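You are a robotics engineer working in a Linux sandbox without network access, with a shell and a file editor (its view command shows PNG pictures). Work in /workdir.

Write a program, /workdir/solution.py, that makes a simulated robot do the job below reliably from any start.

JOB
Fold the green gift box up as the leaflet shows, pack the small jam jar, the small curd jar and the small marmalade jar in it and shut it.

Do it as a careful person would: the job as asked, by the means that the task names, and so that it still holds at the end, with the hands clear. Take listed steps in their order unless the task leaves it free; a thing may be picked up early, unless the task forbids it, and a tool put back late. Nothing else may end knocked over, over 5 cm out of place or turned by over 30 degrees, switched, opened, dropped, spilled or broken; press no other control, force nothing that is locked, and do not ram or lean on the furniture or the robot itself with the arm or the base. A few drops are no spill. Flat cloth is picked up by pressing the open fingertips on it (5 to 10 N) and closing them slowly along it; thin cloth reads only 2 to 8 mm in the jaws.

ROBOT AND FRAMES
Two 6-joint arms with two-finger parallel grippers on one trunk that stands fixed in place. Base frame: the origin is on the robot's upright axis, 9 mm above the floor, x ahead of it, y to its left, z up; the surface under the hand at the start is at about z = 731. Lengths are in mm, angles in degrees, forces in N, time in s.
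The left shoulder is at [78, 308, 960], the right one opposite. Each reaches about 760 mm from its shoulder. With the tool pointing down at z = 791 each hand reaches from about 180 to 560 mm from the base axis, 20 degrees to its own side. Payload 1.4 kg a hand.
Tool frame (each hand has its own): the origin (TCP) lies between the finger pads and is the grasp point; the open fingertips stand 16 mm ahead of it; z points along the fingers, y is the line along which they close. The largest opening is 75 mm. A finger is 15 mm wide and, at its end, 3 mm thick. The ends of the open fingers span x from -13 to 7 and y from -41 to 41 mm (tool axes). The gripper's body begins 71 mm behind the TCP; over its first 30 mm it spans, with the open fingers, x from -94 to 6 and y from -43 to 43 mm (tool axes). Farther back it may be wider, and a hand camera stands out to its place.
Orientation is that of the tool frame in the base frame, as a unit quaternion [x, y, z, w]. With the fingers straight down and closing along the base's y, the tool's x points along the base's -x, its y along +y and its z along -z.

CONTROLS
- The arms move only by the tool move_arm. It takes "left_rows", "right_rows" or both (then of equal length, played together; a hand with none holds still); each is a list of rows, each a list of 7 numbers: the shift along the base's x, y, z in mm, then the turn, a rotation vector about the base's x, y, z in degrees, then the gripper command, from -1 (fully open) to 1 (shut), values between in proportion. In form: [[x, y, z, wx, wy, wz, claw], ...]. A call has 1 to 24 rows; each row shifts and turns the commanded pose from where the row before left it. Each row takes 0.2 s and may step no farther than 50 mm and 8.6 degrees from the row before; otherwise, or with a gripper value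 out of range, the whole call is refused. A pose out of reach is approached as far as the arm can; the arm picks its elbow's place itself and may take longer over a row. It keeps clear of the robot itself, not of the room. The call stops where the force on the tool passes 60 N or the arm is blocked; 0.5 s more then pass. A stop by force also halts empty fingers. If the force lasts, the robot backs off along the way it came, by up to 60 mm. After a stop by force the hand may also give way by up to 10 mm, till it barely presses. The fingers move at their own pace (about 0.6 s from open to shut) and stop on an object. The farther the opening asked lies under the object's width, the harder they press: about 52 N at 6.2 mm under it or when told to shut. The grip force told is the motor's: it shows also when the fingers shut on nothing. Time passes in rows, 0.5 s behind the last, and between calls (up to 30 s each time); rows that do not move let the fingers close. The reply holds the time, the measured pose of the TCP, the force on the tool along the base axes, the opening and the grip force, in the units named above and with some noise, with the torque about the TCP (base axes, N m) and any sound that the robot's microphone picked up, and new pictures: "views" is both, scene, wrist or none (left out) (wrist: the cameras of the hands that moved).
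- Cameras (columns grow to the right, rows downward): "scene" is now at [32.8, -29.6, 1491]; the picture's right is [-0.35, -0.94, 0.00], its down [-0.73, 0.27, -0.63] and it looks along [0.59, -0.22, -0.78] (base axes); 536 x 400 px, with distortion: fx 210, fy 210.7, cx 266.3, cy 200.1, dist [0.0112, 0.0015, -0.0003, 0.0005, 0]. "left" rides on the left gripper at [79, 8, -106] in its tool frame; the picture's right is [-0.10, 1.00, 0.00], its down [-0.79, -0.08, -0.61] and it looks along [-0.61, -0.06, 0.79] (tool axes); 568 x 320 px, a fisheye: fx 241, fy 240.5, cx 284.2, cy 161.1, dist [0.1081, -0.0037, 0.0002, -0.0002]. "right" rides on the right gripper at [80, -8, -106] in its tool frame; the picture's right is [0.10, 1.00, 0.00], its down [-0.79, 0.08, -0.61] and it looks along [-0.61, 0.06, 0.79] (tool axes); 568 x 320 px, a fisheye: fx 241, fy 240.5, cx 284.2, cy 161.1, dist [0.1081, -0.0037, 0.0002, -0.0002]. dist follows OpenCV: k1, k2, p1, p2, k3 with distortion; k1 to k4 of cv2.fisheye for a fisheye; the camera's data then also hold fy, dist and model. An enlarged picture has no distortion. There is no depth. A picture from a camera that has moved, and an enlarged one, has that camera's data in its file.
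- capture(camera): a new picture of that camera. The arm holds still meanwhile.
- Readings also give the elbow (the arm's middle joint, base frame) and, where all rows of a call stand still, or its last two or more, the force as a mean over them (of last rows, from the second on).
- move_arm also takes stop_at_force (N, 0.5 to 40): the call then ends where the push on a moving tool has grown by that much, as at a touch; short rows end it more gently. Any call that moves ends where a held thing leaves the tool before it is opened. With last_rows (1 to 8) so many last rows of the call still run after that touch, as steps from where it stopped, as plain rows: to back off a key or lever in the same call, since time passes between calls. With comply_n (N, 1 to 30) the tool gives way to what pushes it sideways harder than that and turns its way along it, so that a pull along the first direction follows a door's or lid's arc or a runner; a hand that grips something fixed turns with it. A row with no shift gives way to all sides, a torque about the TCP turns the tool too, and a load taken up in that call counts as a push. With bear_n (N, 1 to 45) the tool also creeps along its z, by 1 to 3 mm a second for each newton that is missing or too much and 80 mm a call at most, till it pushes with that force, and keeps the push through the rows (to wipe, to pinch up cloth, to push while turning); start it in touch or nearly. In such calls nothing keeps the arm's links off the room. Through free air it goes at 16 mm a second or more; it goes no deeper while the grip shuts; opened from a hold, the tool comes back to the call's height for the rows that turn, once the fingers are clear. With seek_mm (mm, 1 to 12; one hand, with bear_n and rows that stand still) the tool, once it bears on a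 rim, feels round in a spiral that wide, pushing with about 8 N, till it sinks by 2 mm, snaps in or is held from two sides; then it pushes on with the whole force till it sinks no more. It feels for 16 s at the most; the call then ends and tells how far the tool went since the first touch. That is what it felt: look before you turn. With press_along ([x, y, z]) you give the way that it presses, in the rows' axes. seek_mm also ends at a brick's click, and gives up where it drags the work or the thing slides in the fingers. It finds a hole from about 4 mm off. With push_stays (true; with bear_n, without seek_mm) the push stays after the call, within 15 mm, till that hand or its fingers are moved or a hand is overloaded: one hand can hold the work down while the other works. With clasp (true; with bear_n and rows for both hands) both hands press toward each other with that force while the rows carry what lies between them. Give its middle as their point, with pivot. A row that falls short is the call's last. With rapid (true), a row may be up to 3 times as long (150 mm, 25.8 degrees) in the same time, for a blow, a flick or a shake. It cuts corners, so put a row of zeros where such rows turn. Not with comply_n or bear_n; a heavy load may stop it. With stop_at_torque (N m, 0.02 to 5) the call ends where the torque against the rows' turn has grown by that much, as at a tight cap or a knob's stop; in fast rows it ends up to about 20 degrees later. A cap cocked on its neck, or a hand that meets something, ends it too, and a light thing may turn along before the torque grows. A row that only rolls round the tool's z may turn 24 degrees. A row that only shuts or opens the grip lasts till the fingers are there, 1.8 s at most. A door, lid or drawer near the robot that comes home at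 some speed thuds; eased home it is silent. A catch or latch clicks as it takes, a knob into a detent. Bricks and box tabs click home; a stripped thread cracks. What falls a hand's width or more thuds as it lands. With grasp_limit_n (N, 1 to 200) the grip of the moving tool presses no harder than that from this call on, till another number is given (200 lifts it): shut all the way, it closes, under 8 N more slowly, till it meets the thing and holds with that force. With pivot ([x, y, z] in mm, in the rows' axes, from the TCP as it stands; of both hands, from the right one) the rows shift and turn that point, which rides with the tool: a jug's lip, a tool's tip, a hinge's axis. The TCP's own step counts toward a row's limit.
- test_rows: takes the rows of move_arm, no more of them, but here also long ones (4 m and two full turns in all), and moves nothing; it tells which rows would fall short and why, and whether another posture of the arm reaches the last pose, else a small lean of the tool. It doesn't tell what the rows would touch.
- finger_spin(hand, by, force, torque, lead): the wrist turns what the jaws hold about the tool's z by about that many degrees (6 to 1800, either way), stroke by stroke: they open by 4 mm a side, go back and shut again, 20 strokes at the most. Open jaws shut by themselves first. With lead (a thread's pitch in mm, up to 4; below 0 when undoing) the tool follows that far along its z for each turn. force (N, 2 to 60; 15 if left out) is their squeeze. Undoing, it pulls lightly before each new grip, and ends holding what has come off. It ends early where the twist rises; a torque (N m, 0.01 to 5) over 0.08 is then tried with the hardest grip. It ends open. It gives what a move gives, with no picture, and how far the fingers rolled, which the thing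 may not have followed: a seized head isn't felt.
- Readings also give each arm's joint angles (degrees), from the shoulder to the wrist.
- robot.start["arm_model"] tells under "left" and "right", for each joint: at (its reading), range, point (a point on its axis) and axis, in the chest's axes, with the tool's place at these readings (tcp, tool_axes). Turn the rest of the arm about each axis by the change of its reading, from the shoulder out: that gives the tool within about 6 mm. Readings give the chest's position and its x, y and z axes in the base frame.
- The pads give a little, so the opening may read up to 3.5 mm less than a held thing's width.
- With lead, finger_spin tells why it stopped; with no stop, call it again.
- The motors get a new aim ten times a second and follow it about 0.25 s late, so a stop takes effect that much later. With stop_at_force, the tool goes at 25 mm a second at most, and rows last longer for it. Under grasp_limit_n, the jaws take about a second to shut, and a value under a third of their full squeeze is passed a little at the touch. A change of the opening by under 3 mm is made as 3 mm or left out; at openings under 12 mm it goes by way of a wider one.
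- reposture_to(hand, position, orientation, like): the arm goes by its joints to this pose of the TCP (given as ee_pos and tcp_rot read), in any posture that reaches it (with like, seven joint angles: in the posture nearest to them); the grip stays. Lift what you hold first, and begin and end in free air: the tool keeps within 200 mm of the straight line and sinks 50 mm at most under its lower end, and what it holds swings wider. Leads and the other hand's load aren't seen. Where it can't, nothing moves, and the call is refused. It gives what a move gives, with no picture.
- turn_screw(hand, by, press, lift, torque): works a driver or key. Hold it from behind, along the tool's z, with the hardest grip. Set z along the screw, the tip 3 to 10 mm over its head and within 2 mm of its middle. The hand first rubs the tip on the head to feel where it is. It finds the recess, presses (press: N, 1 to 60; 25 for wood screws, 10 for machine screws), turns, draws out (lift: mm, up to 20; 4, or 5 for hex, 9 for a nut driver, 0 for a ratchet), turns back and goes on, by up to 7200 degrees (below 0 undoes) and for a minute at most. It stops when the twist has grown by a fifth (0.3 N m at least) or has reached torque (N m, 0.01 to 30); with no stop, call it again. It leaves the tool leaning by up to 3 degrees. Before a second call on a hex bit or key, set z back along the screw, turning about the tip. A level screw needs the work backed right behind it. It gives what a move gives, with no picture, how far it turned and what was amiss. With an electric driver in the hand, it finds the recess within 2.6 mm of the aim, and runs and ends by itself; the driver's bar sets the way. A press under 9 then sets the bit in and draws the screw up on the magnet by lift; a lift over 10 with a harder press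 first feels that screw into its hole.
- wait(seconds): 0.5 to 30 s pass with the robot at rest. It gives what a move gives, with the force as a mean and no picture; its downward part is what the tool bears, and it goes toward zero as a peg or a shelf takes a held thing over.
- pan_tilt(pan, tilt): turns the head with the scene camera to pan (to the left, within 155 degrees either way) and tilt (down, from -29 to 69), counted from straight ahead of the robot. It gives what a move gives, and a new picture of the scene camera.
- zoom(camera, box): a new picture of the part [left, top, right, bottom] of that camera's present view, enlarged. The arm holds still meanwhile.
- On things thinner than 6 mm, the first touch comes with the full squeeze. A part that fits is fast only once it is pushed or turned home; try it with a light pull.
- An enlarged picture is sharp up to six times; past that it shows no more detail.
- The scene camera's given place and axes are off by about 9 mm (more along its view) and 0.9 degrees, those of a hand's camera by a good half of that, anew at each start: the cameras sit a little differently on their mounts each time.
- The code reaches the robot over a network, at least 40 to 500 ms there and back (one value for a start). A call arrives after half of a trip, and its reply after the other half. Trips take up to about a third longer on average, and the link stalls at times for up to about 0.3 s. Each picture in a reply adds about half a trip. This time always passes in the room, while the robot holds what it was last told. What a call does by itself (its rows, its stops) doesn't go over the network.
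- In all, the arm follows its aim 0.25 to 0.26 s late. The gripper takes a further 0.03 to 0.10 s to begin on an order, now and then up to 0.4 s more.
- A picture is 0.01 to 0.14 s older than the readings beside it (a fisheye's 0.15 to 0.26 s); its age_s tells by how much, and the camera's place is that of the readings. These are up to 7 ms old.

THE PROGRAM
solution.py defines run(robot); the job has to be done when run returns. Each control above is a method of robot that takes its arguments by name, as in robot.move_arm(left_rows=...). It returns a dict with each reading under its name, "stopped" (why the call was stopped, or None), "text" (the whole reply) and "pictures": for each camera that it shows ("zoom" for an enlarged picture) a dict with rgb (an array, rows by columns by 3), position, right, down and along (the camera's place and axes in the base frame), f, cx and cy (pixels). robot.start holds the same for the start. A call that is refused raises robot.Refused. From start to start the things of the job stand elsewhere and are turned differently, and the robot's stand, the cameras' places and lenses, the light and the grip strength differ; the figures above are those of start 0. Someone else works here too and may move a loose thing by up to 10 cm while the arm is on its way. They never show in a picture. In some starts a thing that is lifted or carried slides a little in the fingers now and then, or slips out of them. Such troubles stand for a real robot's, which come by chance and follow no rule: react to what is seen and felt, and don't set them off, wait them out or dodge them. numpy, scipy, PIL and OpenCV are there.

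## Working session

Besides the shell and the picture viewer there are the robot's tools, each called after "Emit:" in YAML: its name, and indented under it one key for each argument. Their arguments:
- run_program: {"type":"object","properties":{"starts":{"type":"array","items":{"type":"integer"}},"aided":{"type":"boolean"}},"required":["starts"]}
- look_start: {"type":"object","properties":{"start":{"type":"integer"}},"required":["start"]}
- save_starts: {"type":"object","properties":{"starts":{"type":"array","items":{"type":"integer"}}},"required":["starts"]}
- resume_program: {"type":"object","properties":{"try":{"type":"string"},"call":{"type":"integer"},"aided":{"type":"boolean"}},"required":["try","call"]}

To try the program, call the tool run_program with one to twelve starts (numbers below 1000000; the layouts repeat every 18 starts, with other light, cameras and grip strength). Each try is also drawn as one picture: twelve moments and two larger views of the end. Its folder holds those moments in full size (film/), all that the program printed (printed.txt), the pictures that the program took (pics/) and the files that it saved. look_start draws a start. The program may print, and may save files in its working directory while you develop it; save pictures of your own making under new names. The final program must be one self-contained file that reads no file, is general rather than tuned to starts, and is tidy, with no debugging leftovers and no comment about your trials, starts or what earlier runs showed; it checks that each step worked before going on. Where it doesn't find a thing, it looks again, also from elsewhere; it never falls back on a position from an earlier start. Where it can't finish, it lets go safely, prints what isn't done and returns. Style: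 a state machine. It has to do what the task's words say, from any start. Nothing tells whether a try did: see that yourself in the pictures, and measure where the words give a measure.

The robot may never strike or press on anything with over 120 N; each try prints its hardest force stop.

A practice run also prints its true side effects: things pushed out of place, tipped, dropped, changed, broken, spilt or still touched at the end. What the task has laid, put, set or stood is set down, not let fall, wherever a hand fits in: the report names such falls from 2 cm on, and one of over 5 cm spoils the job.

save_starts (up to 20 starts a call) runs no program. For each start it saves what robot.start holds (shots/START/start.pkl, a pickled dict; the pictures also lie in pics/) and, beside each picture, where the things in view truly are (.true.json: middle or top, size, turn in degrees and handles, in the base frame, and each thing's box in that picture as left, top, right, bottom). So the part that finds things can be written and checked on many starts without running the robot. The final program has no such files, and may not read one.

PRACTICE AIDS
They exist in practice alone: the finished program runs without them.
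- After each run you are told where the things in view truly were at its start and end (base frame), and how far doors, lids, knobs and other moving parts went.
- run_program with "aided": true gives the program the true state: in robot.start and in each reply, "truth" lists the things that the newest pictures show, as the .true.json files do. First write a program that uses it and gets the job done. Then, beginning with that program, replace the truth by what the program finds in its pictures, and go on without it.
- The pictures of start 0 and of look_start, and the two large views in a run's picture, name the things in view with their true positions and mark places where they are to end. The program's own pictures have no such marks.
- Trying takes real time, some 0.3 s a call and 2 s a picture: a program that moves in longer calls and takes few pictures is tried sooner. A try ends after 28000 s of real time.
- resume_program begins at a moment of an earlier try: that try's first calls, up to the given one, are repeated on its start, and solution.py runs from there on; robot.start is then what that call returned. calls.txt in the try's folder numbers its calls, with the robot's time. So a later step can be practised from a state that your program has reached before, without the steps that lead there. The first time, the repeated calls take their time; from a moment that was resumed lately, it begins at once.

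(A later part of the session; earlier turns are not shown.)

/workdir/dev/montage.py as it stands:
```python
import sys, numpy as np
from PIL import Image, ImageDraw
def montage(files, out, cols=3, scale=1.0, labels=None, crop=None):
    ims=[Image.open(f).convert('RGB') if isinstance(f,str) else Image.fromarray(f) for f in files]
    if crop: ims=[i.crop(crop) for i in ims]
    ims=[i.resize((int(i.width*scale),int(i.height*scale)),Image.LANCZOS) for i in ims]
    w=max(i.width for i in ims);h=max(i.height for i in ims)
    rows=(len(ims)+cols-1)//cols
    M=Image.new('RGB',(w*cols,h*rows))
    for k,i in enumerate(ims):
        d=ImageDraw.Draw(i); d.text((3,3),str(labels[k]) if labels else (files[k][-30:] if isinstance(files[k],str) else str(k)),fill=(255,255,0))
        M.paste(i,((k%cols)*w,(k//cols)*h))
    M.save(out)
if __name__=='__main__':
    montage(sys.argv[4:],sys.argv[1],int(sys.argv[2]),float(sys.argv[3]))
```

Emit:
run_program:
  starts: [95,149,157,158,159,160,161,162,163,164,165,166]
  aided: false

```text
start 95: the simulator could not run this start; take another

start 149: the simulator could not run this start; take another

start 157: the program ran to its end; ended at 978 s after 466 calls; force stops 0; side effects: none; picture: runs/195_start157/film.png
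truly, at the start (base frame, mm): green gift box middle [363.0, 27.0, 743.0], turned -177.0 degrees; small jam jar middle [570.0, 295.0, 762.0], turned 24.0 degrees; green gift box inside top [363.0, 23.0, 745.0], turned -177.0 degrees; small curd jar middle [475.0, 206.0, 762.0], turned -15.0 degrees; small marmalade jar middle [351.0, -322.0, 762.0], turned -1.0 degrees; green gift box right lid wing middle [266.0, -142.0, 743.0], turned to 0.0 degrees (shut 90.0, open 0.0); green gift box lid middle [371.0, -137.0, 743.0], turned to -0.0 degrees (shut 90.0, open 0.0); green gift box back wall middle [367.0, -56.0, 743.0], turned to -0.0 degrees (shut 90.0, open 0.0); green gift box right back ear middle [254.0, -60.0, 743.0], turned to 0.0 degrees (shut 90.0, open 0.0); green gift box tuck flap middle [374.0, -215.0, 743.0], turned to -0.0 degrees (shut 90.0, open 0.0); green gift box left lid wing middle [476.0, -132.0, 743.0], turned to 0.0 degrees (shut 90.0, open 0.0); green gift box right outer wall middle [238.0, 21.0, 743.0], turned to -0.0 degrees (shut 90.0, open 0.0); green gift box left back ear middle [479.0, -49.0, 743.0], turned to 0.0 degrees (shut 90.0, open 0.0); green gift box right wall top middle [203.0, 20.0, 743.0], turned to -0.0 degrees (shut 90.0, open 0.0); green gift box right inner wall middle [169.0, 18.0, 743.0], turned to -0.0 degrees (shut 90.0, open 0.0); green gift box left outer wall middle [488.0, 33.0, 743.0], turned to -0.0 degrees (shut 90.0, open 0.0)
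truly, at the end (base frame, mm): green gift box middle [390.0, -4.0, 743.0], turned -87.0 degrees; small jam jar middle [385.0, -3.0, 765.0], turned -65.0 degrees; green gift box inside top [394.0, -4.0, 745.0], turned -87.0 degrees; small curd jar middle [393.0, 52.0, 765.0], turned -91.0 degrees; green gift box left wall top middle [386.0, 86.0, 806.0], turned to 91.2 degrees (shut 90.0, open 0.0); green gift box left front ear middle [357.0, 85.0, 774.0], turned to 89.4 degrees (shut 90.0, open 0.0); green gift box right wall top middle [394.0, -94.0, 806.0], turned to 93.1 degrees (shut 90.0, open 0.0); green gift box left outer wall middle [386.0, 89.0, 775.0], turned to 89.6 degrees (shut 90.0, open 0.0); green gift box right front ear middle [365.0, -95.0, 774.0], turned to 89.4 degrees (shut 90.0, open 0.0); green gift box left inner wall middle [386.0, 82.0, 775.0], turned to 88.1 degrees (shut 90.0, open 0.0); green gift box left lid wing middle [388.0, 78.0, 781.0], turned to 89.0 degrees (shut 90.0, open 0.0); green gift box right outer wall middle [394.0, -98.0, 775.0], turned to 89.6 degrees (shut 90.0, open 0.0); green gift box right inner wall middle [394.0, -90.0, 775.0], turned to 86.2 degrees (shut 90.0, open 0.0); green gift box right lid wing middle [395.0, -86.0, 781.0], turned to 89.0 degrees (shut 90.0, open 0.0)
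truly, parts that move: green gift box right lid wing turns from 90 (shut) to 0 (open) degrees: 0 at the start, 0 to 147.3 on the way, 89 at the end; green gift box lid turns from 90 (shut) to 0 (open) degrees: -0 at the start, -61.3 to 91.5 on the way, 91.5 at the end; green gift box back wall turns from 90 (shut) to 0 (open) degrees: -0 at the start, -0 to 150.7 on the way, 91.2 at the end; green gift box right back ear turns from 90 (shut) to 0 (open) degrees: 0 at the start, -39.6 to 171.9 on the way, 89.5 at the end; green gift box tuck flap turns from 90 (shut) to 0 (open) degrees: -0 at the start, -0 to 130.9 on the way, 88.1 at the end; green gift box left lid wing turns from 90 (shut) to 0 (open) degrees: 0 at the start, -5.7 to 147.2 on the way, 89 at the end; green gift box right outer wall turns from 90 (shut) to 0 (open) degrees: -0 at the start, -0 to 90.5 on the way, 89.6 at the end; green gift box left back ear turns from 90 (shut) to 0 (open) degrees: 0 at the start, -39.6 to 159.5 on the way, 89.5 at the end
The box is folded, packed and shut.

start 158: the simulator could not run this start; take another

start 159: the program ran to its end; ended at 1090 s after 568 calls; force stops 0; side effects: none; picture: runs/195_start159/film.png
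truly, at the start (base frame, mm): green gift box middle [447.0, 20.0, 744.0], turned -137.0 degrees; small jam jar middle [277.0, 358.0, 763.0], turned 53.0 degrees; green gift box inside top [450.0, 17.0, 746.0], turned -137.0 degrees; small curd jar middle [466.0, 349.0, 763.0], turned 54.0 degrees; small marmalade jar middle [543.0, -266.0, 763.0], turned -79.0 degrees; green gift box right wall top middle [330.0, -88.0, 744.0], turned to -0.0 degrees (shut 90.0, open 0.0); green gift box right inner wall middle [305.0, -112.0, 744.0], turned to -0.0 degrees (shut 90.0, open 0.0); green gift box right outer wall middle [356.0, -65.0, 744.0], turned to -0.0 degrees (shut 90.0, open 0.0); green gift box right front ear middle [309.0, 4.0, 744.0], turned to -0.0 degrees (shut 90.0, open 0.0); green gift box right back ear middle [420.0, -116.0, 744.0], turned to 0.0 degrees (shut 90.0, open 0.0); green gift box front wall middle [391.0, 81.0, 744.0], turned to 0.0 degrees (shut 90.0, open 0.0); green gift box left front ear middle [474.0, 156.0, 744.0], turned to -0.0 degrees (shut 90.0, open 0.0); green gift box right lid wing middle [482.0, -172.0, 744.0], turned to 0.0 degrees (shut 90.0, open 0.0); green gift box back wall middle [504.0, -41.0, 744.0], turned to -0.0 degrees (shut 90.0, open 0.0); green gift box lid middle [559.0, -101.0, 744.0], turned to -0.0 degrees (shut 90.0, open 0.0); green gift box left outer wall middle [539.0, 105.0, 744.0], turned to -0.0 degrees (shut 90.0, open 0.0)
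truly, at the end (base frame, mm): green gift box middle [397.0, -4.0, 744.0], turned -91.0 degrees; small jam jar middle [389.0, -4.0, 766.0], turned -54.0 degrees; green gift box inside top [401.0, -4.0, 746.0], turned -91.0 degrees; small curd jar middle [402.0, 51.0, 766.0], turned -43.0 degrees; green gift box right wall top middle [395.0, -94.0, 807.0], turned to 94.5 degrees (shut 90.0, open 0.0); green gift box right front ear middle [365.0, -94.0, 774.0], turned to 89.4 degrees (shut 90.0, open 0.0); green gift box left wall top middle [399.0, 86.0, 807.0], turned to 93.4 degrees (shut 90.0, open 0.0); green gift box right outer wall middle [395.0, -98.0, 776.0], turned to 89.6 degrees (shut 90.0, open 0.0); green gift box left front ear middle [370.0, 87.0, 774.0], turned to 89.4 degrees (shut 90.0, open 0.0); green gift box right inner wall middle [395.0, -91.0, 776.0], turned to 84.9 degrees (shut 90.0, open 0.0); green gift box right lid wing middle [396.0, -87.0, 782.0], turned to 89.0 degrees (shut 90.0, open 0.0); green gift box left outer wall middle [399.0, 89.0, 776.0], turned to 89.6 degrees (shut 90.0, open 0.0); green gift box left inner wall middle [399.0, 82.0, 776.0], turned to 86.0 degrees (shut 90.0, open 0.0); green gift box left lid wing middle [401.0, 78.0, 782.0], turned to 89.0 degrees (shut 90.0, open 0.0)
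truly, parts that move: green gift box right wall top turns from 90 (shut) to 0 (open) degrees: -0 at the start, -0 to 99.2 on the way, 94.5 at the end; green gift box right inner wall turns from 90 (shut) to 0 (open) degrees: -0 at the start, -0 to 111.5 on the way, 84.9 at the end; green gift box right outer wall turns from 90 (shut) to 0 (open) degrees: -0 at the start, -0 to 90.4 on the way, 89.6 at the end; green gift box right front ear turns from 90 (shut) to 0 (open) degrees: -0 at the start, -76.1 to 172 on the way, 89.4 at the end; green gift box right back ear turns from 90 (shut) to 0 (open) degrees: 0 at the start, -53.7 to 171.8 on the way, 89.4 at the end; green gift box front wall turns from 90 (shut) to 0 (open) degrees: 0 at the start, 0 to 160.8 on the way, 89.2 at the end; green gift box left front ear turns from 90 (shut) to 0 (open) degrees: -0 at the start, -76.1 to 171.9 on the way, 89.4 at the end; green gift box right lid wing turns from 90 (shut) to 0 (open) degrees: 0 at the start, 0 to 146.9 on the way, 89 at the end
Trying to slide the blank within reach: a finger has lost its corner.
Trying to slide the blank within reach: a finger has lost its corner.
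Trying to pack the jars: the jar has gone.
The box is folded, packed and shut.

start 160: the program ran to its end; ended at 1111 s after 576 calls; force stops 0; side effects: none; picture: runs/195_start160/film.png
truly, at the start (base frame, mm): green gift box middle [303.0, -53.0, 736.0], turned -105.0 degrees; small jam jar middle [340.0, 307.0, 754.0], turned -43.0 degrees; green gift box inside top [307.0, -54.0, 737.0], turned -105.0 degrees; small curd jar middle [557.0, 137.0, 754.0], turned -152.0 degrees; small marmalade jar middle [489.0, -309.0, 754.0], turned 141.0 degrees; green gift box left inner wall middle [351.0, 134.0, 736.0], turned to -0.0 degrees (shut 90.0, open 0.0); green gift box left wall top middle [343.0, 102.0, 736.0], turned to -0.0 degrees (shut 90.0, open 0.0); green gift box back wall middle [383.0, -74.0, 736.0], turned to -0.0 degrees (shut 90.0, open 0.0); green gift box right back ear middle [353.0, -183.0, 736.0], turned to 0.0 degrees (shut 90.0, open 0.0); green gift box right outer wall middle [271.0, -174.0, 736.0], turned to -0.0 degrees (shut 90.0, open 0.0); green gift box left outer wall middle [334.0, 68.0, 736.0], turned to -0.0 degrees (shut 90.0, open 0.0); green gift box right wall top middle [262.0, -208.0, 736.0], turned to -0.0 degrees (shut 90.0, open 0.0); green gift box front wall middle [223.0, -32.0, 736.0], turned to 0.0 degrees (shut 90.0, open 0.0); green gift box right front ear middle [195.0, -142.0, 736.0], turned to -0.0 degrees (shut 90.0, open 0.0); green gift box left back ear middle [410.0, 35.0, 736.0], turned to 0.0 degrees (shut 90.0, open 0.0); green gift box left front ear middle [252.0, 76.0, 736.0], turned to -0.0 degrees (shut 90.0, open 0.0)
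truly, at the end (base frame, mm): green gift box middle [399.0, 0.0, 736.0], turned -85.0 degrees; small jam jar middle [399.0, 55.0, 757.0], turned -129.0 degrees; green gift box inside top [403.0, 0.0, 737.0], turned -85.0 degrees; small curd jar middle [390.0, 6.0, 757.0], turned 146.0 degrees; green gift box left wall top middle [391.0, 90.0, 799.0], turned to 92.8 degrees (shut 90.0, open 0.0); green gift box right wall top middle [407.0, -90.0, 799.0], turned to 92.4 degrees (shut 90.0, open 0.0); green gift box right front ear middle [378.0, -92.0, 766.0], turned to 89.4 degrees (shut 90.0, open 0.0); green gift box left front ear middle [362.0, 87.0, 766.0], turned to 89.4 degrees (shut 90.0, open 0.0); green gift box left outer wall middle [390.0, 93.0, 768.0], turned to 89.6 degrees (shut 90.0, open 0.0); green gift box right outer wall middle [408.0, -93.0, 768.0], turned to 89.6 degrees (shut 90.0, open 0.0); green gift box left inner wall middle [391.0, 86.0, 768.0], turned to 86.5 degrees (shut 90.0, open 0.0); green gift box left lid wing middle [393.0, 82.0, 773.0], turned to 89.0 degrees (shut 90.0, open 0.0); green gift box right inner wall middle [407.0, -86.0, 768.0], turned to 87.0 degrees (shut 90.0, open 0.0); green gift box right lid wing middle [408.0, -82.0, 773.0], turned to 89.0 degrees (shut 90.0, open 0.0)
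truly, parts that move: green gift box left inner wall turns from 90 (shut) to 0 (open) degrees: -0 at the start, -0 to 110.6 on the way, 86.5 at the end; green gift box left wall top turns from 90 (shut) to 0 (open) degrees: -0 at the start, -0 to 93.6 on the way, 92.8 at the end; green gift box back wall turns from 90 (shut) to 0 (open) degrees: -0 at the start, -0 to 154.1 on the way, 91.2 at the end; green gift box right back ear turns from 90 (shut) to 0 (open) degrees: 0 at the start, -51.2 to 172 on the way, 89.5 at the end; green gift box right outer wall turns from 90 (shut) to 0 (open) degrees: -0 at the start, -0.1 to 90.5 on the way, 89.6 at the end; green gift box left outer wall turns from 90 (shut) to 0 (open) degrees: -0 at the start, -0 to 90.4 on the way, 89.6 at the end; green gift box right wall top turns from 90 (shut) to 0 (open) degrees: -0 at the start, -0 to 99.1 on the way, 92.4 at the end; green gift box front wall turns from 90 (shut) to 0 (open) degrees: 0 at the start, 0 to 159.8 on the way, 89.2 at the end
The box is folded, packed and shut.

start 161: the simulator could not run this start; take another

start 162: the program ran to its end; ended at 1121 s after 546 calls; force stops 0; side effects: none; picture: runs/195_start162/film.png
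truly, at the start (base frame, mm): green gift box middle [461.0, -157.0, 733.0], turned -66.0 degrees; small jam jar middle [639.0, 136.0, 751.0], turned -176.0 degrees; green gift box inside top [465.0, -155.0, 734.0], turned -66.0 degrees; small curd jar middle [380.0, 135.0, 751.0], turned -108.0 degrees; small marmalade jar middle [583.0, -428.0, 751.0], turned -117.0 degrees; green gift box right front ear middle [432.0, -293.0, 733.0], turned to -0.0 degrees (shut 90.0, open 0.0); green gift box front wall middle [385.0, -190.0, 733.0], turned to 0.0 degrees (shut 90.0, open 0.0); green gift box right outer wall middle [512.0, -271.0, 733.0], turned to -0.0 degrees (shut 90.0, open 0.0); green gift box right wall top middle [526.0, -303.0, 733.0], turned to -0.0 degrees (shut 90.0, open 0.0); green gift box right inner wall middle [540.0, -334.0, 733.0], turned to -0.0 degrees (shut 90.0, open 0.0); green gift box left front ear middle [341.0, -87.0, 733.0], turned to -0.0 degrees (shut 90.0, open 0.0); green gift box right back ear middle [581.0, -226.0, 733.0], turned to 0.0 degrees (shut 90.0, open 0.0); green gift box back wall middle [537.0, -123.0, 733.0], turned to -0.0 degrees (shut 90.0, open 0.0); green gift box left outer wall middle [410.0, -42.0, 733.0], turned to -0.0 degrees (shut 90.0, open 0.0); green gift box left wall top middle [396.0, -10.0, 733.0], turned to -0.0 degrees (shut 90.0, open 0.0); green gift box left back ear middle [490.0, -21.0, 733.0], turned to 0.0 degrees (shut 90.0, open 0.0)
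truly, at the end (base frame, mm): green gift box middle [392.0, 12.0, 733.0], turned -95.0 degrees; small jam jar middle [383.0, 15.0, 754.0], turned 105.0 degrees; green gift box inside top [396.0, 11.0, 734.0], turned -95.0 degrees; small curd jar middle [398.0, 65.0, 754.0], turned -173.0 degrees; green gift box left wall top middle [399.0, 102.0, 795.0], turned to 93.5 degrees (shut 90.0, open 0.0); green gift box left front ear middle [370.0, 104.0, 763.0], turned to 89.4 degrees (shut 90.0, open 0.0); green gift box right wall top middle [384.0, -78.0, 795.0], turned to 94.3 degrees (shut 90.0, open 0.0); green gift box left outer wall middle [400.0, 105.0, 764.0], turned to 89.6 degrees (shut 90.0, open 0.0); green gift box right front ear middle [355.0, -76.0, 763.0], turned to 89.4 degrees (shut 90.0, open 0.0); green gift box right outer wall middle [384.0, -81.0, 764.0], turned to 89.6 degrees (shut 90.0, open 0.0); green gift box left inner wall middle [399.0, 98.0, 765.0], turned to 85.8 degrees (shut 90.0, open 0.0); green gift box left lid wing middle [400.0, 94.0, 770.0], turned to 89.0 degrees (shut 90.0, open 0.0); green gift box right inner wall middle [384.0, -74.0, 764.0], turned to 85.0 degrees (shut 90.0, open 0.0); green gift box right lid wing middle [386.0, -70.0, 770.0], turned to 89.0 degrees (shut 90.0, open 0.0)
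truly, parts that move: green gift box right front ear turns from 90 (shut) to 0 (open) degrees: -0 at the start, -75.2 to 172 on the way, 89.4 at the end; green gift box front wall turns from 90 (shut) to 0 (open) degrees: 0 at the start, 0 to 160.6 on the way, 89.2 at the end; green gift box right outer wall turns from 90 (shut) to 0 (open) degrees: -0 at the start, -0.1 to 90.4 on the way, 89.6 at the end; green gift box right wall top turns from 90 (shut) to 0 (open) degrees: -0 at the start, -0 to 98.4 on the way, 94.3 at the end; green gift box right inner wall turns from 90 (shut) to 0 (open) degrees: -0 at the start, -0 to 111.2 on the way, 85 at the end; green gift box left front ear turns from 90 (shut) to 0 (open) degrees: -0 at the start, -75.2 to 172 on the way, 89.4 at the end; green gift box right back ear turns from 90 (shut) to 0 (open) degrees: 0 at the start, -61 to 170.8 on the way, 89.5 at the end; green gift box back wall turns from 90 (shut) to 0 (open) degrees: -0 at the start, -0 to 156.8 on the way, 91.2 at the end
The box is folded, packed and shut.

start 163: the program ran to its end; ended at 1015 s after 503 calls; force stops 0; side effects: none; picture: runs/195_start163/film.png
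truly, at the start (base frame, mm): green gift box middle [438.0, -99.0, 743.0], turned -97.0 degrees; small jam jar middle [556.0, 197.0, 762.0], turned -103.0 degrees; green gift box inside top [442.0, -100.0, 745.0], turned -97.0 degrees; small curd jar middle [630.0, 51.0, 762.0], turned 174.0 degrees; small marmalade jar middle [369.0, -463.0, 762.0], turned -37.0 degrees; green gift box right front ear middle [344.0, -201.0, 743.0], turned to -0.0 degrees (shut 90.0, open 0.0); green gift box right outer wall middle [423.0, -223.0, 743.0], turned to -0.0 degrees (shut 90.0, open 0.0); green gift box right wall top middle [419.0, -258.0, 743.0], turned to -0.0 degrees (shut 90.0, open 0.0); green gift box right inner wall middle [415.0, -292.0, 743.0], turned to -0.0 degrees (shut 90.0, open 0.0); green gift box front wall middle [356.0, -89.0, 743.0], turned to 0.0 degrees (shut 90.0, open 0.0); green gift box right back ear middle [506.0, -221.0, 743.0], turned to 0.0 degrees (shut 90.0, open 0.0); green gift box back wall middle [521.0, -109.0, 743.0], turned to -0.0 degrees (shut 90.0, open 0.0); green gift box right lid wing middle [589.0, -223.0, 743.0], turned to 0.0 degrees (shut 90.0, open 0.0); green gift box left front ear middle [371.0, 22.0, 743.0], turned to -0.0 degrees (shut 90.0, open 0.0); green gift box lid middle [602.0, -119.0, 743.0], turned to -0.0 degrees (shut 90.0, open 0.0); green gift box left outer wall middle [453.0, 25.0, 743.0], turned to -0.0 degrees (shut 90.0, open 0.0)
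truly, at the end (base frame, mm): green gift box middle [398.0, -8.0, 743.0], turned -94.0 degrees; small jam jar middle [389.0, -6.0, 765.0], turned 172.0 degrees; green gift box inside top [402.0, -9.0, 745.0], turned -94.0 degrees; small curd jar middle [406.0, 48.0, 765.0], turned 104.0 degrees; green gift box right wall top middle [391.0, -98.0, 806.0], turned to 94.0 degrees (shut 90.0, open 0.0); green gift box left wall top middle [405.0, 82.0, 806.0], turned to 93.9 degrees (shut 90.0, open 0.0); green gift box right front ear middle [362.0, -96.0, 774.0], turned to 89.4 degrees (shut 90.0, open 0.0); green gift box left front ear middle [375.0, 84.0, 774.0], turned to 89.4 degrees (shut 90.0, open 0.0); green gift box right outer wall middle [390.0, -101.0, 775.0], turned to 89.6 degrees (shut 90.0, open 0.0); green gift box right inner wall middle [391.0, -94.0, 775.0], turned to 85.4 degrees (shut 90.0, open 0.0); green gift box right lid wing middle [393.0, -90.0, 781.0], turned to 89.0 degrees (shut 90.0, open 0.0); green gift box left outer wall middle [405.0, 85.0, 775.0], turned to 89.6 degrees (shut 90.0, open 0.0); green gift box left inner wall middle [404.0, 78.0, 775.0], turned to 85.4 degrees (shut 90.0, open 0.0); green gift box left lid wing middle [406.0, 74.0, 781.0], turned to 89.0 degrees (shut 90.0, open 0.0)
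truly, parts that move: green gift box right front ear turns from 90 (shut) to 0 (open) degrees: -0 at the start, -77.3 to 172 on the way, 89.4 at the end; green gift box right outer wall turns from 90 (shut) to 0 (open) degrees: -0 at the start, -0.1 to 90.4 on the way, 89.6 at the end; green gift box right wall top turns from 90 (shut) to 0 (open) degrees: -0 at the start, -0.1 to 94.6 on the way, 94 at the end; green gift box right inner wall turns from 90 (shut) to 0 (open) degrees: -0 at the start, -0.1 to 104.5 on the way, 85.4 at the end; green gift box front wall turns from 90 (shut) to 0 (open) degrees: 0 at the start, 0 to 161.1 on the way, 89.2 at the end; green gift box right back ear turns from 90 (shut) to 0 (open) degrees: 0 at the start, -76.5 to 172 on the way, 89.5 at the end; green gift box back wall turns from 90 (shut) to 0 (open) degrees: -0 at the start, -0.1 to 160.9 on the way, 91.2 at the end; green gift box right lid wing turns from 90 (shut) to 0 (open) degrees: 0 at the start, 0 to 146.7 on the way, 89 at the end
The box is folded, packed and shut.

start 164: the program ran to its end; ended at 1184 s after 490 calls; force stops 0; side effects: none; picture: runs/195_start164/film.png
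truly, at the start (base frame, mm): green gift box middle [446.0, -197.0, 733.0], turned -129.0 degrees; small jam jar middle [556.0, 102.0, 752.0], turned -146.0 degrees; green gift box inside top [449.0, -200.0, 735.0], turned -129.0 degrees; small curd jar middle [480.0, 118.0, 752.0], turned 80.0 degrees; small marmalade jar middle [563.0, -426.0, 752.0], turned -140.0 degrees; green gift box right front ear middle [312.0, -233.0, 733.0], turned to -0.0 degrees (shut 90.0, open 0.0); green gift box front wall middle [382.0, -145.0, 733.0], turned to 0.0 degrees (shut 90.0, open 0.0); green gift box right outer wall middle [368.0, -294.0, 733.0], turned to -0.0 degrees (shut 90.0, open 0.0); green gift box right wall top middle [346.0, -321.0, 733.0], turned to -0.0 degrees (shut 90.0, open 0.0); green gift box right inner wall middle [324.0, -348.0, 733.0], turned to -0.0 degrees (shut 90.0, open 0.0); green gift box right back ear middle [439.0, -336.0, 733.0], turned to 0.0 degrees (shut 90.0, open 0.0); green gift box left front ear middle [454.0, -58.0, 733.0], turned to -0.0 degrees (shut 90.0, open 0.0); green gift box back wall middle [511.0, -249.0, 733.0], turned to -0.0 degrees (shut 90.0, open 0.0); green gift box left outer wall middle [525.0, -100.0, 733.0], turned to -0.0 degrees (shut 90.0, open 0.0); green gift box left wall top middle [547.0, -73.0, 733.0], turned to -0.0 degrees (shut 90.0, open 0.0); green gift box right lid wing middle [508.0, -382.0, 733.0], turned to 0.0 degrees (shut 90.0, open 0.0)
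truly, at the end (base frame, mm): green gift box middle [415.0, 4.0, 733.0], turned -95.0 degrees; small jam jar middle [423.0, 52.0, 755.0], turned 143.0 degrees; small curd jar middle [408.0, 7.0, 755.0], turned 8.0 degrees; green gift box left wall top middle [422.0, 94.0, 796.0], turned to 93.5 degrees (shut 90.0, open 0.0); green gift box left front ear middle [393.0, 96.0, 764.0], turned to 89.4 degrees (shut 90.0, open 0.0); green gift box right wall top middle [407.0, -86.0, 796.0], turned to 93.8 degrees (shut 90.0, open 0.0); green gift box left outer wall middle [422.0, 97.0, 765.0], turned to 89.6 degrees (shut 90.0, open 0.0); green gift box right front ear middle [378.0, -83.0, 764.0], turned to 89.4 degrees (shut 90.0, open 0.0); green gift box left inner wall middle [422.0, 90.0, 765.0], turned to 85.8 degrees (shut 90.0, open 0.0); green gift box right outer wall middle [407.0, -89.0, 765.0], turned to 89.6 degrees (shut 90.0, open 0.0); green gift box left lid wing middle [423.0, 86.0, 771.0], turned to 89.0 degrees (shut 90.0, open 0.0)
truly, parts that move: green gift box right front ear turns from 90 (shut) to 0 (open) degrees: -0 at the start, -76.3 to 172 on the way, 89.4 at the end; green gift box front wall turns from 90 (shut) to 0 (open) degrees: 0 at the start, 0 to 160.9 on the way, 89.2 at the end; green gift box right outer wall turns from 90 (shut) to 0 (open) degrees: -0 at the start, -0.3 to 90.4 on the way, 89.6 at the end; green gift box right wall top turns from 90 (shut) to 0 (open) degrees: -0 at the start, -0 to 95.6 on the way, 93.8 at the end; green gift box right inner wall turns from 90 (shut) to 0 (open) degrees: -0 at the start, -0 to 111.2 on the way, 85.6 at the end; green gift box right back ear turns from 90 (shut) to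 0 (open) degrees: 0 at the start, -56.4 to 167.3 on the way, 89.5 at the end; green gift box left front ear turns from 90 (shut) to 0 (open) degrees: -0 at the start, -76.3 to 171.9 on the way, 89.4 at the end; green gift box back wall turns from 90 (shut) to 0 (open) degrees: -0 at the start, -0 to 155.5 on the way, 91.2 at the end
The box is folded, packed and shut.

start 165: the program ran to its end; ended at 1131 s after 565 calls; force stops 0; side effects: none; picture: runs/195_start165/film.png
truly, at the start (base frame, mm): green gift box middle [482.0, 21.0, 738.0], turned -122.0 degrees; small jam jar middle [439.0, 210.0, 757.0], turned -19.0 degrees; green gift box inside top [485.0, 19.0, 740.0], turned -122.0 degrees; small curd jar middle [487.0, 298.0, 757.0], turned 15.0 degrees; small marmalade jar middle [463.0, -326.0, 757.0], turned -56.0 degrees; green gift box right front ear middle [353.0, -31.0, 738.0], turned to -0.0 degrees (shut 90.0, open 0.0); green gift box right inner wall middle [379.0, -144.0, 738.0], turned to -0.0 degrees (shut 90.0, open 0.0); green gift box right wall top middle [397.0, -115.0, 738.0], turned to -0.0 degrees (shut 90.0, open 0.0); green gift box right outer wall middle [416.0, -85.0, 738.0], turned to -0.0 degrees (shut 90.0, open 0.0); green gift box front wall middle [412.0, 65.0, 738.0], turned to 0.0 degrees (shut 90.0, open 0.0); green gift box right back ear middle [492.0, -118.0, 738.0], turned to 0.0 degrees (shut 90.0, open 0.0); green gift box back wall middle [552.0, -23.0, 738.0], turned to -0.0 degrees (shut 90.0, open 0.0); green gift box right lid wing middle [566.0, -155.0, 738.0], turned to 0.0 degrees (shut 90.0, open 0.0); green gift box left front ear middle [472.0, 160.0, 738.0],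 turned to -0.0 degrees (shut 90.0, open 0.0)
truly, at the end (base frame, mm): green gift box middle [387.0, 7.0, 738.0], turned -95.0 degrees; small jam jar middle [453.0, 409.0, 757.0], turned 10.0 degrees; green gift box inside top [391.0, 6.0, 740.0], turned -95.0 degrees; small curd jar middle [552.0, 365.0, 757.0], turned 23.0 degrees; green gift box right front ear middle [346.0, -80.0, 770.0], turned to 88.5 degrees (shut 90.0, open 0.0); green gift box left wall top middle [399.0, 139.0, 791.0], turned to 38.6 degrees (shut 90.0, open 0.0); green gift box right inner wall middle [370.0, -163.0, 803.0], turned to 1.3 degrees (shut 90.0, open 0.0); green gift box right wall top middle [373.0, -138.0, 780.0], turned to 3.2 degrees (shut 90.0, open 0.0); green gift box front wall middle [332.0, 12.0, 769.0], turned to 84.1 degrees (shut 90.0, open 0.0); green gift box right back ear middle [413.0, -87.0, 772.0], turned to 88.5 degrees (shut 90.0, open 0.0); green gift box right outer wall middle [375.0, -111.0, 758.0], turned to 38.5 degrees (shut 90.0, open 0.0); green gift box left inner wall middle [396.0, 109.0, 802.0], turned to 74.7 degrees (shut 90.0, open 0.0); green gift box right lid wing middle [476.0, -107.0, 834.0], turned to 0.1 degrees (shut 90.0, open 0.0); green gift box left outer wall middle [397.0, 119.0, 763.0], turned to 51.3 degrees (shut 90.0, open 0.0); green gift box left front ear middle [363.0, 99.0, 770.0], turned to 89.4 degrees (shut 90.0, open 0.0); green gift box lid middle [486.0, -3.0, 834.0], turned to -36.7 degrees (shut 90.0, open 0.0)
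truly, parts that move: green gift box right front ear turns from 90 (shut) to 0 (open) degrees: -0 at the start, -55.6 to 171.8 on the way, 88.5 at the end; green gift box right inner wall turns from 90 (shut) to 0 (open) degrees: -0 at the start, -0.6 to 6.2 on the way, 1.3 at the end; green gift box right wall top turns from 90 (shut) to 0 (open) degrees: -0 at the start, -0 to 9 on the way, 3.2 at the end; green gift box right outer wall turns from 90 (shut) to 0 (open) degrees: -0 at the start, -0.6 to 86 on the way, 38.5 at the end; green gift box front wall turns from 90 (shut) to 0 (open) degrees: 0 at the start, 0 to 155.4 on the way, 84.1 at the end; green gift box right back ear turns from 90 (shut) to 0 (open) degrees: 0 at the start, -72.6 to 172 on the way, 88.5 at the end; green gift box back wall turns from 90 (shut) to 0 (open) degrees: -0 at the start, -0 to 160.1 on the way, 79.5 at the end; green gift box right lid wing turns from 90 (shut) to 0 (open) degrees: 0 at the start, 0 to 0.2 on the way, 0.1 at the end
Trying to roll the left side wall in: the left outer panel stands at 51 degrees.
Trying to roll the left side wall in: the left outer panel stands at 53 degrees.
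Trying to roll the left side wall in: the left outer panel stands at 53 degrees.
Trying to roll the left side wall in: the left outer panel stands at 53 degrees.
Trying to roll the left side wall in: the left outer panel stands at 53 degrees.
Trying to roll the left side wall in: the left outer panel stands at 13 degrees.
Not done: roll the left side wall in; roll the right side wall in; pack the jars; fold the lid's wings; fold the tuck flap; lower the lid with its wings inside; crease the lid so that it stays low; set the box square again; tuck the flap in; press the lid home; see that the lid stays shut.

start 166: the program ran to its end; ended at 1118 s after 544 calls; force stops 0; side effects: none; picture: runs/195_start166/film.png
truly, at the start (base frame, mm): green gift box middle [460.0, -85.0, 741.0], turned -89.0 degrees; small jam jar middle [441.0, 240.0, 760.0], turned -112.0 degrees; green gift box inside top [464.0, -85.0, 743.0], turned -89.0 degrees; small curd jar middle [686.0, 20.0, 760.0], turned 138.0 degrees; small marmalade jar middle [667.0, -355.0, 760.0], turned 85.0 degrees; green gift box right front ear middle [382.0, -200.0, 741.0], turned to 0.0 degrees (shut 90.0, open 0.0); green gift box left front ear middle [376.0, 25.0, 741.0], turned to -0.0 degrees (shut 90.0, open 0.0); green gift box front wall middle [378.0, -87.0, 741.0], turned to 0.0 degrees (shut 90.0, open 0.0); green gift box right outer wall middle [464.0, -210.0, 741.0], turned to 0.0 degrees (shut 90.0, open 0.0); green gift box right wall top middle [465.0, -245.0, 741.0], turned to -0.0 degrees (shut 90.0, open 0.0); green gift box left wall top middle [456.0, 74.0, 741.0], turned to 0.0 degrees (shut 90.0, open 0.0); green gift box left inner wall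 middle [455.0, 108.0, 741.0], turned to 0.0 degrees (shut 90.0, open 0.0); green gift box left outer wall middle [457.0, 40.0, 741.0], turned to 0.0 degrees (shut 90.0, open 0.0); green gift box right inner wall middle [466.0, -279.0, 741.0], turned to 0.0 degrees (shut 90.0, open 0.0); green gift box right back ear middle [545.0, -196.0, 741.0], turned to 0.0 degrees (shut 90.0, open 0.0); green gift box left back ear middle [539.0, 29.0, 741.0], turned to 0.0 degrees (shut 90.0, open 0.0)
truly, at the end (base frame, mm): green gift box middle [396.0, -2.0, 741.0], turned -91.0 degrees; small jam jar middle [401.0, 51.0, 763.0], turned 170.0 degrees; green gift box inside top [400.0, -2.0, 743.0], turned -91.0 degrees; small curd jar middle [388.0, -5.0, 763.0], turned 73.0 degrees; green gift box right wall top middle [395.0, -92.0, 804.0], turned to 93.8 degrees (shut 90.0, open 0.0); green gift box right front ear middle [366.0, -92.0, 772.0], turned to 89.4 degrees (shut 90.0, open 0.0); green gift box right outer wall middle [395.0, -95.0, 773.0], turned to 89.6 degrees (shut 90.0, open 0.0); green gift box right inner wall middle [395.0, -88.0, 773.0], turned to 85.6 degrees (shut 90.0, open 0.0); green gift box right lid wing middle [397.0, -84.0, 779.0], turned to 89.0 degrees (shut 90.0, open 0.0); green gift box left wall top middle [397.0, 88.0, 804.0], turned to 93.5 degrees (shut 90.0, open 0.0); green gift box left front ear middle [368.0, 89.0, 772.0], turned to 89.4 degrees (shut 90.0, open 0.0); green gift box left outer wall middle [397.0, 92.0, 773.0], turned to 89.6 degrees (shut 90.0, open 0.0)
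truly, parts that move: green gift box right front ear turns from 90 (shut) to 0 (open) degrees: 0 at the start, -70.7 to 172 on the way, 89.4 at the end; green gift box left front ear turns from 90 (shut) to 0 (open) degrees: -0 at the start, -70.7 to 172 on the way, 89.4 at the end; green gift box front wall turns from 90 (shut) to 0 (open) degrees: 0 at the start, -0.1 to 159.9 on the way, 89.2 at the end; green gift box right outer wall turns from 90 (shut) to 0 (open) degrees: 0 at the start, -0.1 to 90.4 on the way, 89.6 at the end; green gift box right wall top turns from 90 (shut) to 0 (open) degrees: -0 at the start, -0 to 99.2 on the way, 93.8 at the end; green gift box left wall top turns from 90 (shut) to 0 (open) degrees: 0 at the start, 0 to 93.6 on the way, 93.5 at the end; green gift box left inner wall turns from 90 (shut) to 0 (open) degrees: 0 at the start, 0 to 111.3 on the way, 85.8 at the end; green gift box left outer wall turns from 90 (shut) to 0 (open) degrees: 0 at the start, 0 to 90.4 on the way, 89.6 at the end
The box is folded, packed and shut.
```

```bash
cd /workdir && ls runs | tail -12 && ls runs/195_start165/pics | grep png | tr '\n' ' ' && sed -n '/leaflet step 4/,$p' src/h_walls.py
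```

```text
195_start149
195_start157
195_start158
195_start159
195_start160
195_start161
195_start162
195_start163
195_start164
195_start165
195_start166
195_start95
000_left.png 000_right.png 000_scene.png 001_scene.png 003_scene.png 004_zoom.png 005_scene.png 007_left.png 008_right.png 011_zoom.png 012_zoom.png 013_zoom.png 015_right.png 027_zoom.png 028_zoom.png 029_zoom.png 031_left.png 045_zoom.png 046_zoom.png 047_zoom.png 050_left.png 062_zoom.png 063_zoom.png 064_zoom.png 067_left.png 068_right.png 079_left.png 084_left.png 090_left.png 097_left.png 098_right.png 101_left.png 102_right.png 115_left.png 118_left.png 120_right.png 122_left.png 123_right.png 137_left.png 141_left.png 143_right.png 145_left.png 146_right.png 155_left.png 160_left.png 161_right.png 164_right.png 178_right.png 182_right.png 195_right.png 199_right.png 203_left.png 209_left.png 215_left.png 219_right.png 240_left.png 245_right.png 251_right.png 256_left.png 260_right.png 269_right.png 271_right.png 276_right.png 283_right.png 287_left.png 295_left.png 298_left.png 302_left.png 309_left.png 317_right.png 325_right.png 334_left.png 341_left.png 349_left.png 353_right.png 357_left.png 360_left.png 366_left.png 377_scene.png 378_zoom.png 383_right.png 387_left.png 398_left.png 418_left.png 428_scene.png 429_zoom.png 434_right.png 438_left.png 449_left.png 467_left.png 477_scene.png 478_zoom.png 482_right.png 488_right.png 493_right.png 497_left.png 508_left.png 526_left.png 536_scene.png 537_zoom.png 542_right.png 546_left.png 557_left.png 576_left.png 587_scene.png 588_zoom.png 592_left.png 600_right.png 608_right.png 612_left.png 
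```

```bash
cd /workdir && sed -n '286,520p' src/h_walls.py; ls runs/195_start165/pics | grep png | tail -22 | tr '\n' ' '; ls -la runs/195_start158 runs/195_start95 | head -20
```

```text
def fold_ears(job):
    rig = job.rig
    for hand in ("right", "left"):
        other, walls = OTHER[hand], [wall for wall in ("front", "back") if rig.folds[f"{hand} {wall} ear"] < 74]
        if walls:
            rig.travel({hand: sided(hand, hand_pose((170, -60, 110), 60, (20, -10)))})
            rig.travel({other: waypoint(rig, other, (-110 if hand == "right" else 110, -20, 150))})
            press(rig, other, sided(hand, hand_pose((-32, -3, 4), 90, (-17, -20))), 22)
            for wall in walls:
                fold_ear(rig, hand, wall, job.choice((1.2, 2, 2.8)))
            lift_off(rig, other, 110)


# ---------------------------------------------------------------- leaflet steps 4 and 5: side walls

SPRUNG_OPEN, LOCKED = (50, 38, 70), (90, 92, 88)  # folds of the outer wall, the wall top and the inner wall


def side_panels(hand):
    return [f"{hand} {name}" for name in ("outer", "top", "inner")]


def require_rolled(rig, hand):
    rig.look(hand, *side_panels(hand), otherwise=[dict(zip(side_panels(hand), SPRUNG_OPEN))])
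    require_fold(rig, f"{hand} outer", 78, 102)


def raise_side(rig, hand):
    """The other hand lifts the box by its front wall, so that a finger gets under the side wall.

    The front wall is left leaning, which keeps its ear off the rising side.
    """
    other = OTHER[hand]

    def low(x):
        return sided(hand, hand_pose((x, -25, 9), 90, (48, -15)))

    def under(angles, reach, force, dip, lean):
        T = panel_frames(dict(zip(side_panels("right"), angles)))["right inner"]
        pose = hand_pose(carry(T, (INNER_X + reach, -6, -3.5)), 90, lean)
        return sided(hand, Goal(pose, 0, -force * vec(cos(dip), 0, sin(dip))))

    rig.travel({hand: Goal(up(low(END_X + 25), 90), 0)})
    rig.go(hand, up(low(END_X + 25), 15))
    pinch_front(rig, other, 45, 22)
    grip = front_grip(other, 80, 45, 22)
    rig.go(other, holding_front(grip, 2, 0.04), up(front_grip(other, 72, 45, 22), 30))
    rig.folds["front"] = 80
    rig.go(hand, low(END_X + 25), low(END_X - 16), speed=100)
    rig.go(other, holding_front(grip, 2, 0.04), holding_front(grip, 14, 0.04), speed=80)
    require_card(rig, other)
    rig.go(hand, *[under(*step) for step in (
        ((15, 5, 5), 45, 0.4, -65, (48, -15)), ((40, 8, 8), 42, 0.7, -35, (50, -15)),
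        ((62, 8, 6), 40, 1, -10, (52, -20)), ((84, 10, 8), 40, 1.3, 10, (52, -25)))], speed=100)
    rig.go(hand, *[under((angle, 4, 3), 40, 0, 0, (52, -20)) for angle in (62, 45, 28)])
    before = dict(rig.folds)
    rig.folds.update(zip(side_panels(hand), (40, 3, 2)))
    rig.expect_box(5, 2)
    rig.look(hand, *side_panels(hand), otherwise=[before])
    rig.go(hand, up(low(END_X + 25), 50), up(low(END_X + 15), 125), beside(hand))
    require_fold(rig, f"{hand} outer", 25, 80)


def pull_back_upright(rig, hand):
    """Pulls the sagging back wall upright by its ear, which is turned in past the front ear."""
    name, upright = f"{hand} back ear", np.interp(rig.box[0, 3], (410, 470), (60, 42))

    def grip(wall, ear=90):
        T = panel_frames({"back": wall, "right back ear": ear})["right back ear"]
        return sided(hand, hand_pose(carry(T, (EAR_X + 29, HALF_Y + 28, BOARD / 2)), 90, (0, upright - wall)))

    def held(wall, down):
        pose = grip(wall, 108)
        return Goal(pose, None, -down * Z, X * (np.cross(HALF_Y * Y - pose[:3, 3], -down * Z)[0] / 1000 + 0.03))

    rig.go(hand, Goal(shifted(grip(rig.folds["back"], rig.folds[name]), 0, -20, 65), 32))
    rig.look(hand, "back", "front", name)
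    pose = grip(rig.folds["back"], rig.folds[name])
    rig.go(hand, shifted(pose, 0, -15, 40), pose, speed=100)
    rig.settle(hand, tolerance=2)
    rig.go(hand, Goal(pose, 0), rest=2)
    require_card(rig, hand)
    rig.go(hand, *map(held, np.linspace(rig.folds["back"], 94, 4), (1, 4, 10, 16)), speed=80, rest=2)
    rig.go(hand, Goal(grip(86), push=-2 * Z), speed=80)
    rig.folds["back"] = 85
    let_go(rig, hand)
    rig.expect_box(5, 2)
    rig.look(hand, "back", "front", name)
    require_fold(rig, "back", 79, 95)


def prop_and_lock(rig, hand):
    """The other hand props a half rolled wall from inside, so that this hand is free to press on its rim.

    The prop stands on one finger and spreads the other against the inner wall, till the tab is over its slot.
    That finger then strokes down the wall while the rim is pressed.
    """
    other, stood = OTHER[hand], rig.box

    def on_rim(z, down=0):
        return sided(hand, Goal(hand_pose((85, 0, z), 30, (6, -8)), 0, -down * vec(0.08, 0, 1)))

    def prop(x, z, outward=0.0, down=0, reach=21, lean=42):
        """The lower fingertip is at (x, z), the upper one farther out by reach."""
        pose = hand_pose((x + reach / 2, -12, z + reach / 2 * sin(lean) / cos(lean)), 90, (-lean, -20))
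        goal = sided(hand, Goal(pose, reach / cos(lean), vec(outward, 0, -down)))
        return goal._replace(pose=inverse(rig.box) @ stood @ goal.pose)

    let_go(rig, other)
    rig.go(other, prop(-36, 110), prop(0, 46), speed=100)
    rig.go(other, prop(20, 22), prop(42, 10, 1), prop(60, 4, 2.5, 1), prop(60, 4, 2, 22), speed=40, rest=1)
    pose = rig.pose(hand)
    rig.go(hand, pose, Goal(pose, 45), backed(pose, 55), on_rim(100), speed=100)
    rig.folds.update(zip(side_panels(hand), (90, 48, 115)))
    rig.expect_box(8, 3)
    rig.look(hand, *side_panels(hand))
    rig.go(hand, on_rim(77), speed=100)
    rig.settle(hand, tolerance=2)
    reach = np.clip(100 - abs(rig.pose(other)[0, 3]), 33, 50)
    for _ in range(3):
        rig.move({hand: [on_rim(68, 5)], other: [prop(60, 4, 2, 22, reach, 45)]}, speed=30, rest=1)
        rig.go(hand, on_rim(66, 22), speed=30)
        rig.go(other, prop(60, 4, 2, 22, reach, 36), speed=25, rest=2)
    rig.go(other, prop(60, 4, 2, 22, reach - 8), prop(45, 8), speed=25)
    rig.go(other, prop(0, 46), prop(-36, 110), beside(other), speed=100)
    lift_off(rig, hand, 60)
    rig.folds.update(zip(side_panels(hand), LOCKED))
    rig.expect_box(8, 4)


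def roll_side(rig, hand):
    """Rolls a raised side wall in between the open fingers, and slides its tab into the slot.

    Both fingers get under the wall before the other hand takes the front wall, whose ear may press it down.
    The fingers draw the tab down by friction; a wall that has sprung open is too smooth for that, and is propped.
    """
    other, sprung = OTHER[hand], rig.folds[f"{hand} inner"] > 40

    def astride(x, z, lean, span, push=(0, 0), opening=None):
        """The outer fingertip is at (x, z). A level push aims at the holding hand, lest the box turn."""
        middle = vec(x - span / 2 * cos(lean), np.interp(lean, (30, 60), (3, -7)), z + span / 2 * sin(lean))
        pose = about(middle, lean * Y) @ hand_pose(middle, 90, (0, -22))
        return sided(hand, Goal(pose, opening or span, vec(push[0], 0.2 * min(0, push[0]), push[1])))

    def work(steps, **options):
        goals = [astride(*step) for step in steps]
        rig.move({hand: goals, other: [hold._replace(push=hold.push - 0.6 * goal.push[0] * X) for goal in goals]},
                 **options)

    rig.travel({hand: astride(255, 110, 55, 45)})
    rig.go(hand, astride(245, 22, 62, 40), astride(200, 18, 62, 40))
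    hold_front(rig, other)
    hold = rig.goal[other]
    rig.look(hand, *side_panels(hand), "back", "front", doubt=4, otherwise=[{f"{hand} outer": 14}])
    require_fold(rig, f"{hand} outer", 22, 80)
    work([(175, 25, 62, 45), (148, 42, 64, 62, (-1, 0)), (122, 50, 65, 70, (-1.5, -0.3)),
          (96, 47, 60, 65, (-2.8, -2.3)), (95, 40, 46, 51, (-2, -4.5))], speed=60, rest=1)
    if sprung:
        work([(95, 42, 32, 28, (-1.5, -4))], speed=60, rest=1)
        prop_and_lock(rig, hand)
        return
    rig.folds.update(zip(side_panels(hand), (90, 65, 13)))
    rig.expect_box(6, 4)
    with contextlib.suppress(Trouble):
        rig.look(hand, *side_panels(hand))
    work([(95, 48, 30, 31, (-1.2, -7.5)), (95, 45, 14, 28, (-1, -7)), (95, 28, 4, 29, (-1, -5)),
          (95, 13, -3, 30, (-1, -3.5))], speed=60, rest=2)
    require(rig.lag(hand)[2] > -18, f"the {hand} inner wall doesn't go down")
    work([(95, 13, -3, 22, (-1, -1)), (95, 14, -2, 10, (0, 0), 8)], rest=2)
    work([(95, 12, -3, 10, (6, -10), 8)], speed=60, rest=2)
    work([(103, 6, -5, 18, (7.5, -7))], speed=20, rest=2)
    work([(103, 8, -2, 20), (105, 10, 0, 30), (105, 90, 0, 30)], speed=100)
    rig.folds.update(zip(side_panels(hand), (90, 80, 100)))
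    rig.expect_box(5, 2)
    require_rolled(rig, hand)
    let_go(rig, other)
    rig.go(other, beside(other))


def lock_side(rig, hand):
    """Presses on a rolled wall, so that its tab clicks home."""
    rim = sided(hand, hand_pose((85, 0, 66), 15, (0, -10)))
    rig.go(hand, Goal(up(rim, 30), 0), up(rim, 8))
    require_rolled(rig, hand)
    rig.settle(hand)
    rig.go(hand, Goal(rim, push=-2 * Z), Goal(rim, push=-15 * Z), speed=30, rest=1)
    lift_off(rig, hand, 60)
    rig.folds.update(zip(side_panels(hand), LOCKED))
    rig.folds.update({f"{hand} front ear": 90, f"{hand} back ear": 90}, front=89, back=89)
    require_rolled(rig, hand)


def raise_sides(job):
    rig = job.rig
    for hand in ("right", "left"):
        other = OTHER[hand]
        if rig.folds[f"{hand} outer"] < 25:
            raise_side(rig, hand)
            if hand == "left":
                rig.go(other, holding_front(front_grip(other, 92, 45, 22), 14, 0.07), speed=60, rest=1)
                rig.folds["front"] = 85
            let_go(rig, other)


def finish_side(rig, hand):
    if rig.folds[f"{hand} outer"] < 78:
        rig.travel({side: up(beside(side), 15) for side in HANDS})
        if rig.folds[f"{hand} inner"] < 40 and rig.folds["back"] < 82:
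            pull_back_upright(rig, hand)
        elif rig.folds["back"] < 74:
            pull_back_upright(rig, OTHER[hand])
        roll_side(rig, hand)
    lock_side(rig, hand)


def roll_left_side(job):
    finish_side(job.rig, "left")


def roll_right_side(job):
    finish_side(job.rig, "right")
449_left.png 467_left.png 477_scene.png 478_zoom.png 482_right.png 488_right.png 493_right.png 497_left.png 508_left.png 526_left.png 536_scene.png 537_zoom.png 542_right.png 546_left.png 557_left.png 576_left.png 587_scene.png 588_zoom.png 592_left.png 600_right.png 608_right.png 612_left.png runs/195_start158:
total 188
drwxr-xr-x   4 agent agent   4096 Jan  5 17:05 .
drwxr-xr-x 350 agent agent  12288 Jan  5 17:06 ..
drwxr-xr-x   2 agent agent  36864 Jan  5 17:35 .link
drwxr-xr-x   2 agent agent  12288 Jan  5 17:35 pics
-rw-r--r--   1 agent agent    220 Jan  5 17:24 printed.txt
-rw-r--r--   1 agent agent 118713 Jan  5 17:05 solution.py

runs/195_start95:
total 188
drwxr-xr-x   4 agent agent   4096 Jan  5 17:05 .
drwxr-xr-x 350 agent agent  12288 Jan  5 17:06 ..
drwxr-xr-x   2 agent agent  36864 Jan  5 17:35 .link
drwxr-xr-x   2 agent agent  12288 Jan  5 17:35 pics
-rw-r--r--   1 agent agent     86 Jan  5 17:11 printed.txt
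-rw-r--r--   1 agent agent 118713 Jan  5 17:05 solution.py
```

```bash
cd /workdir && P=runs/195_start165/pics; python3 dev/montage.py /tmp/m.png 3 0.85 $P/349_left.png $P/357_left.png $P/360_left.png $P/366_left.png $P/378_zoom.png $P/398_left.png $P/418_left.png $P/429_zoom.png $P/467_left.png; sed -n '1,3p' runs/195_start165/calls.txt | cut -c1-300
```

```text
1 1.2 s pan_tilt
2 4.2 s move_arm
3 4.3 s capture
```

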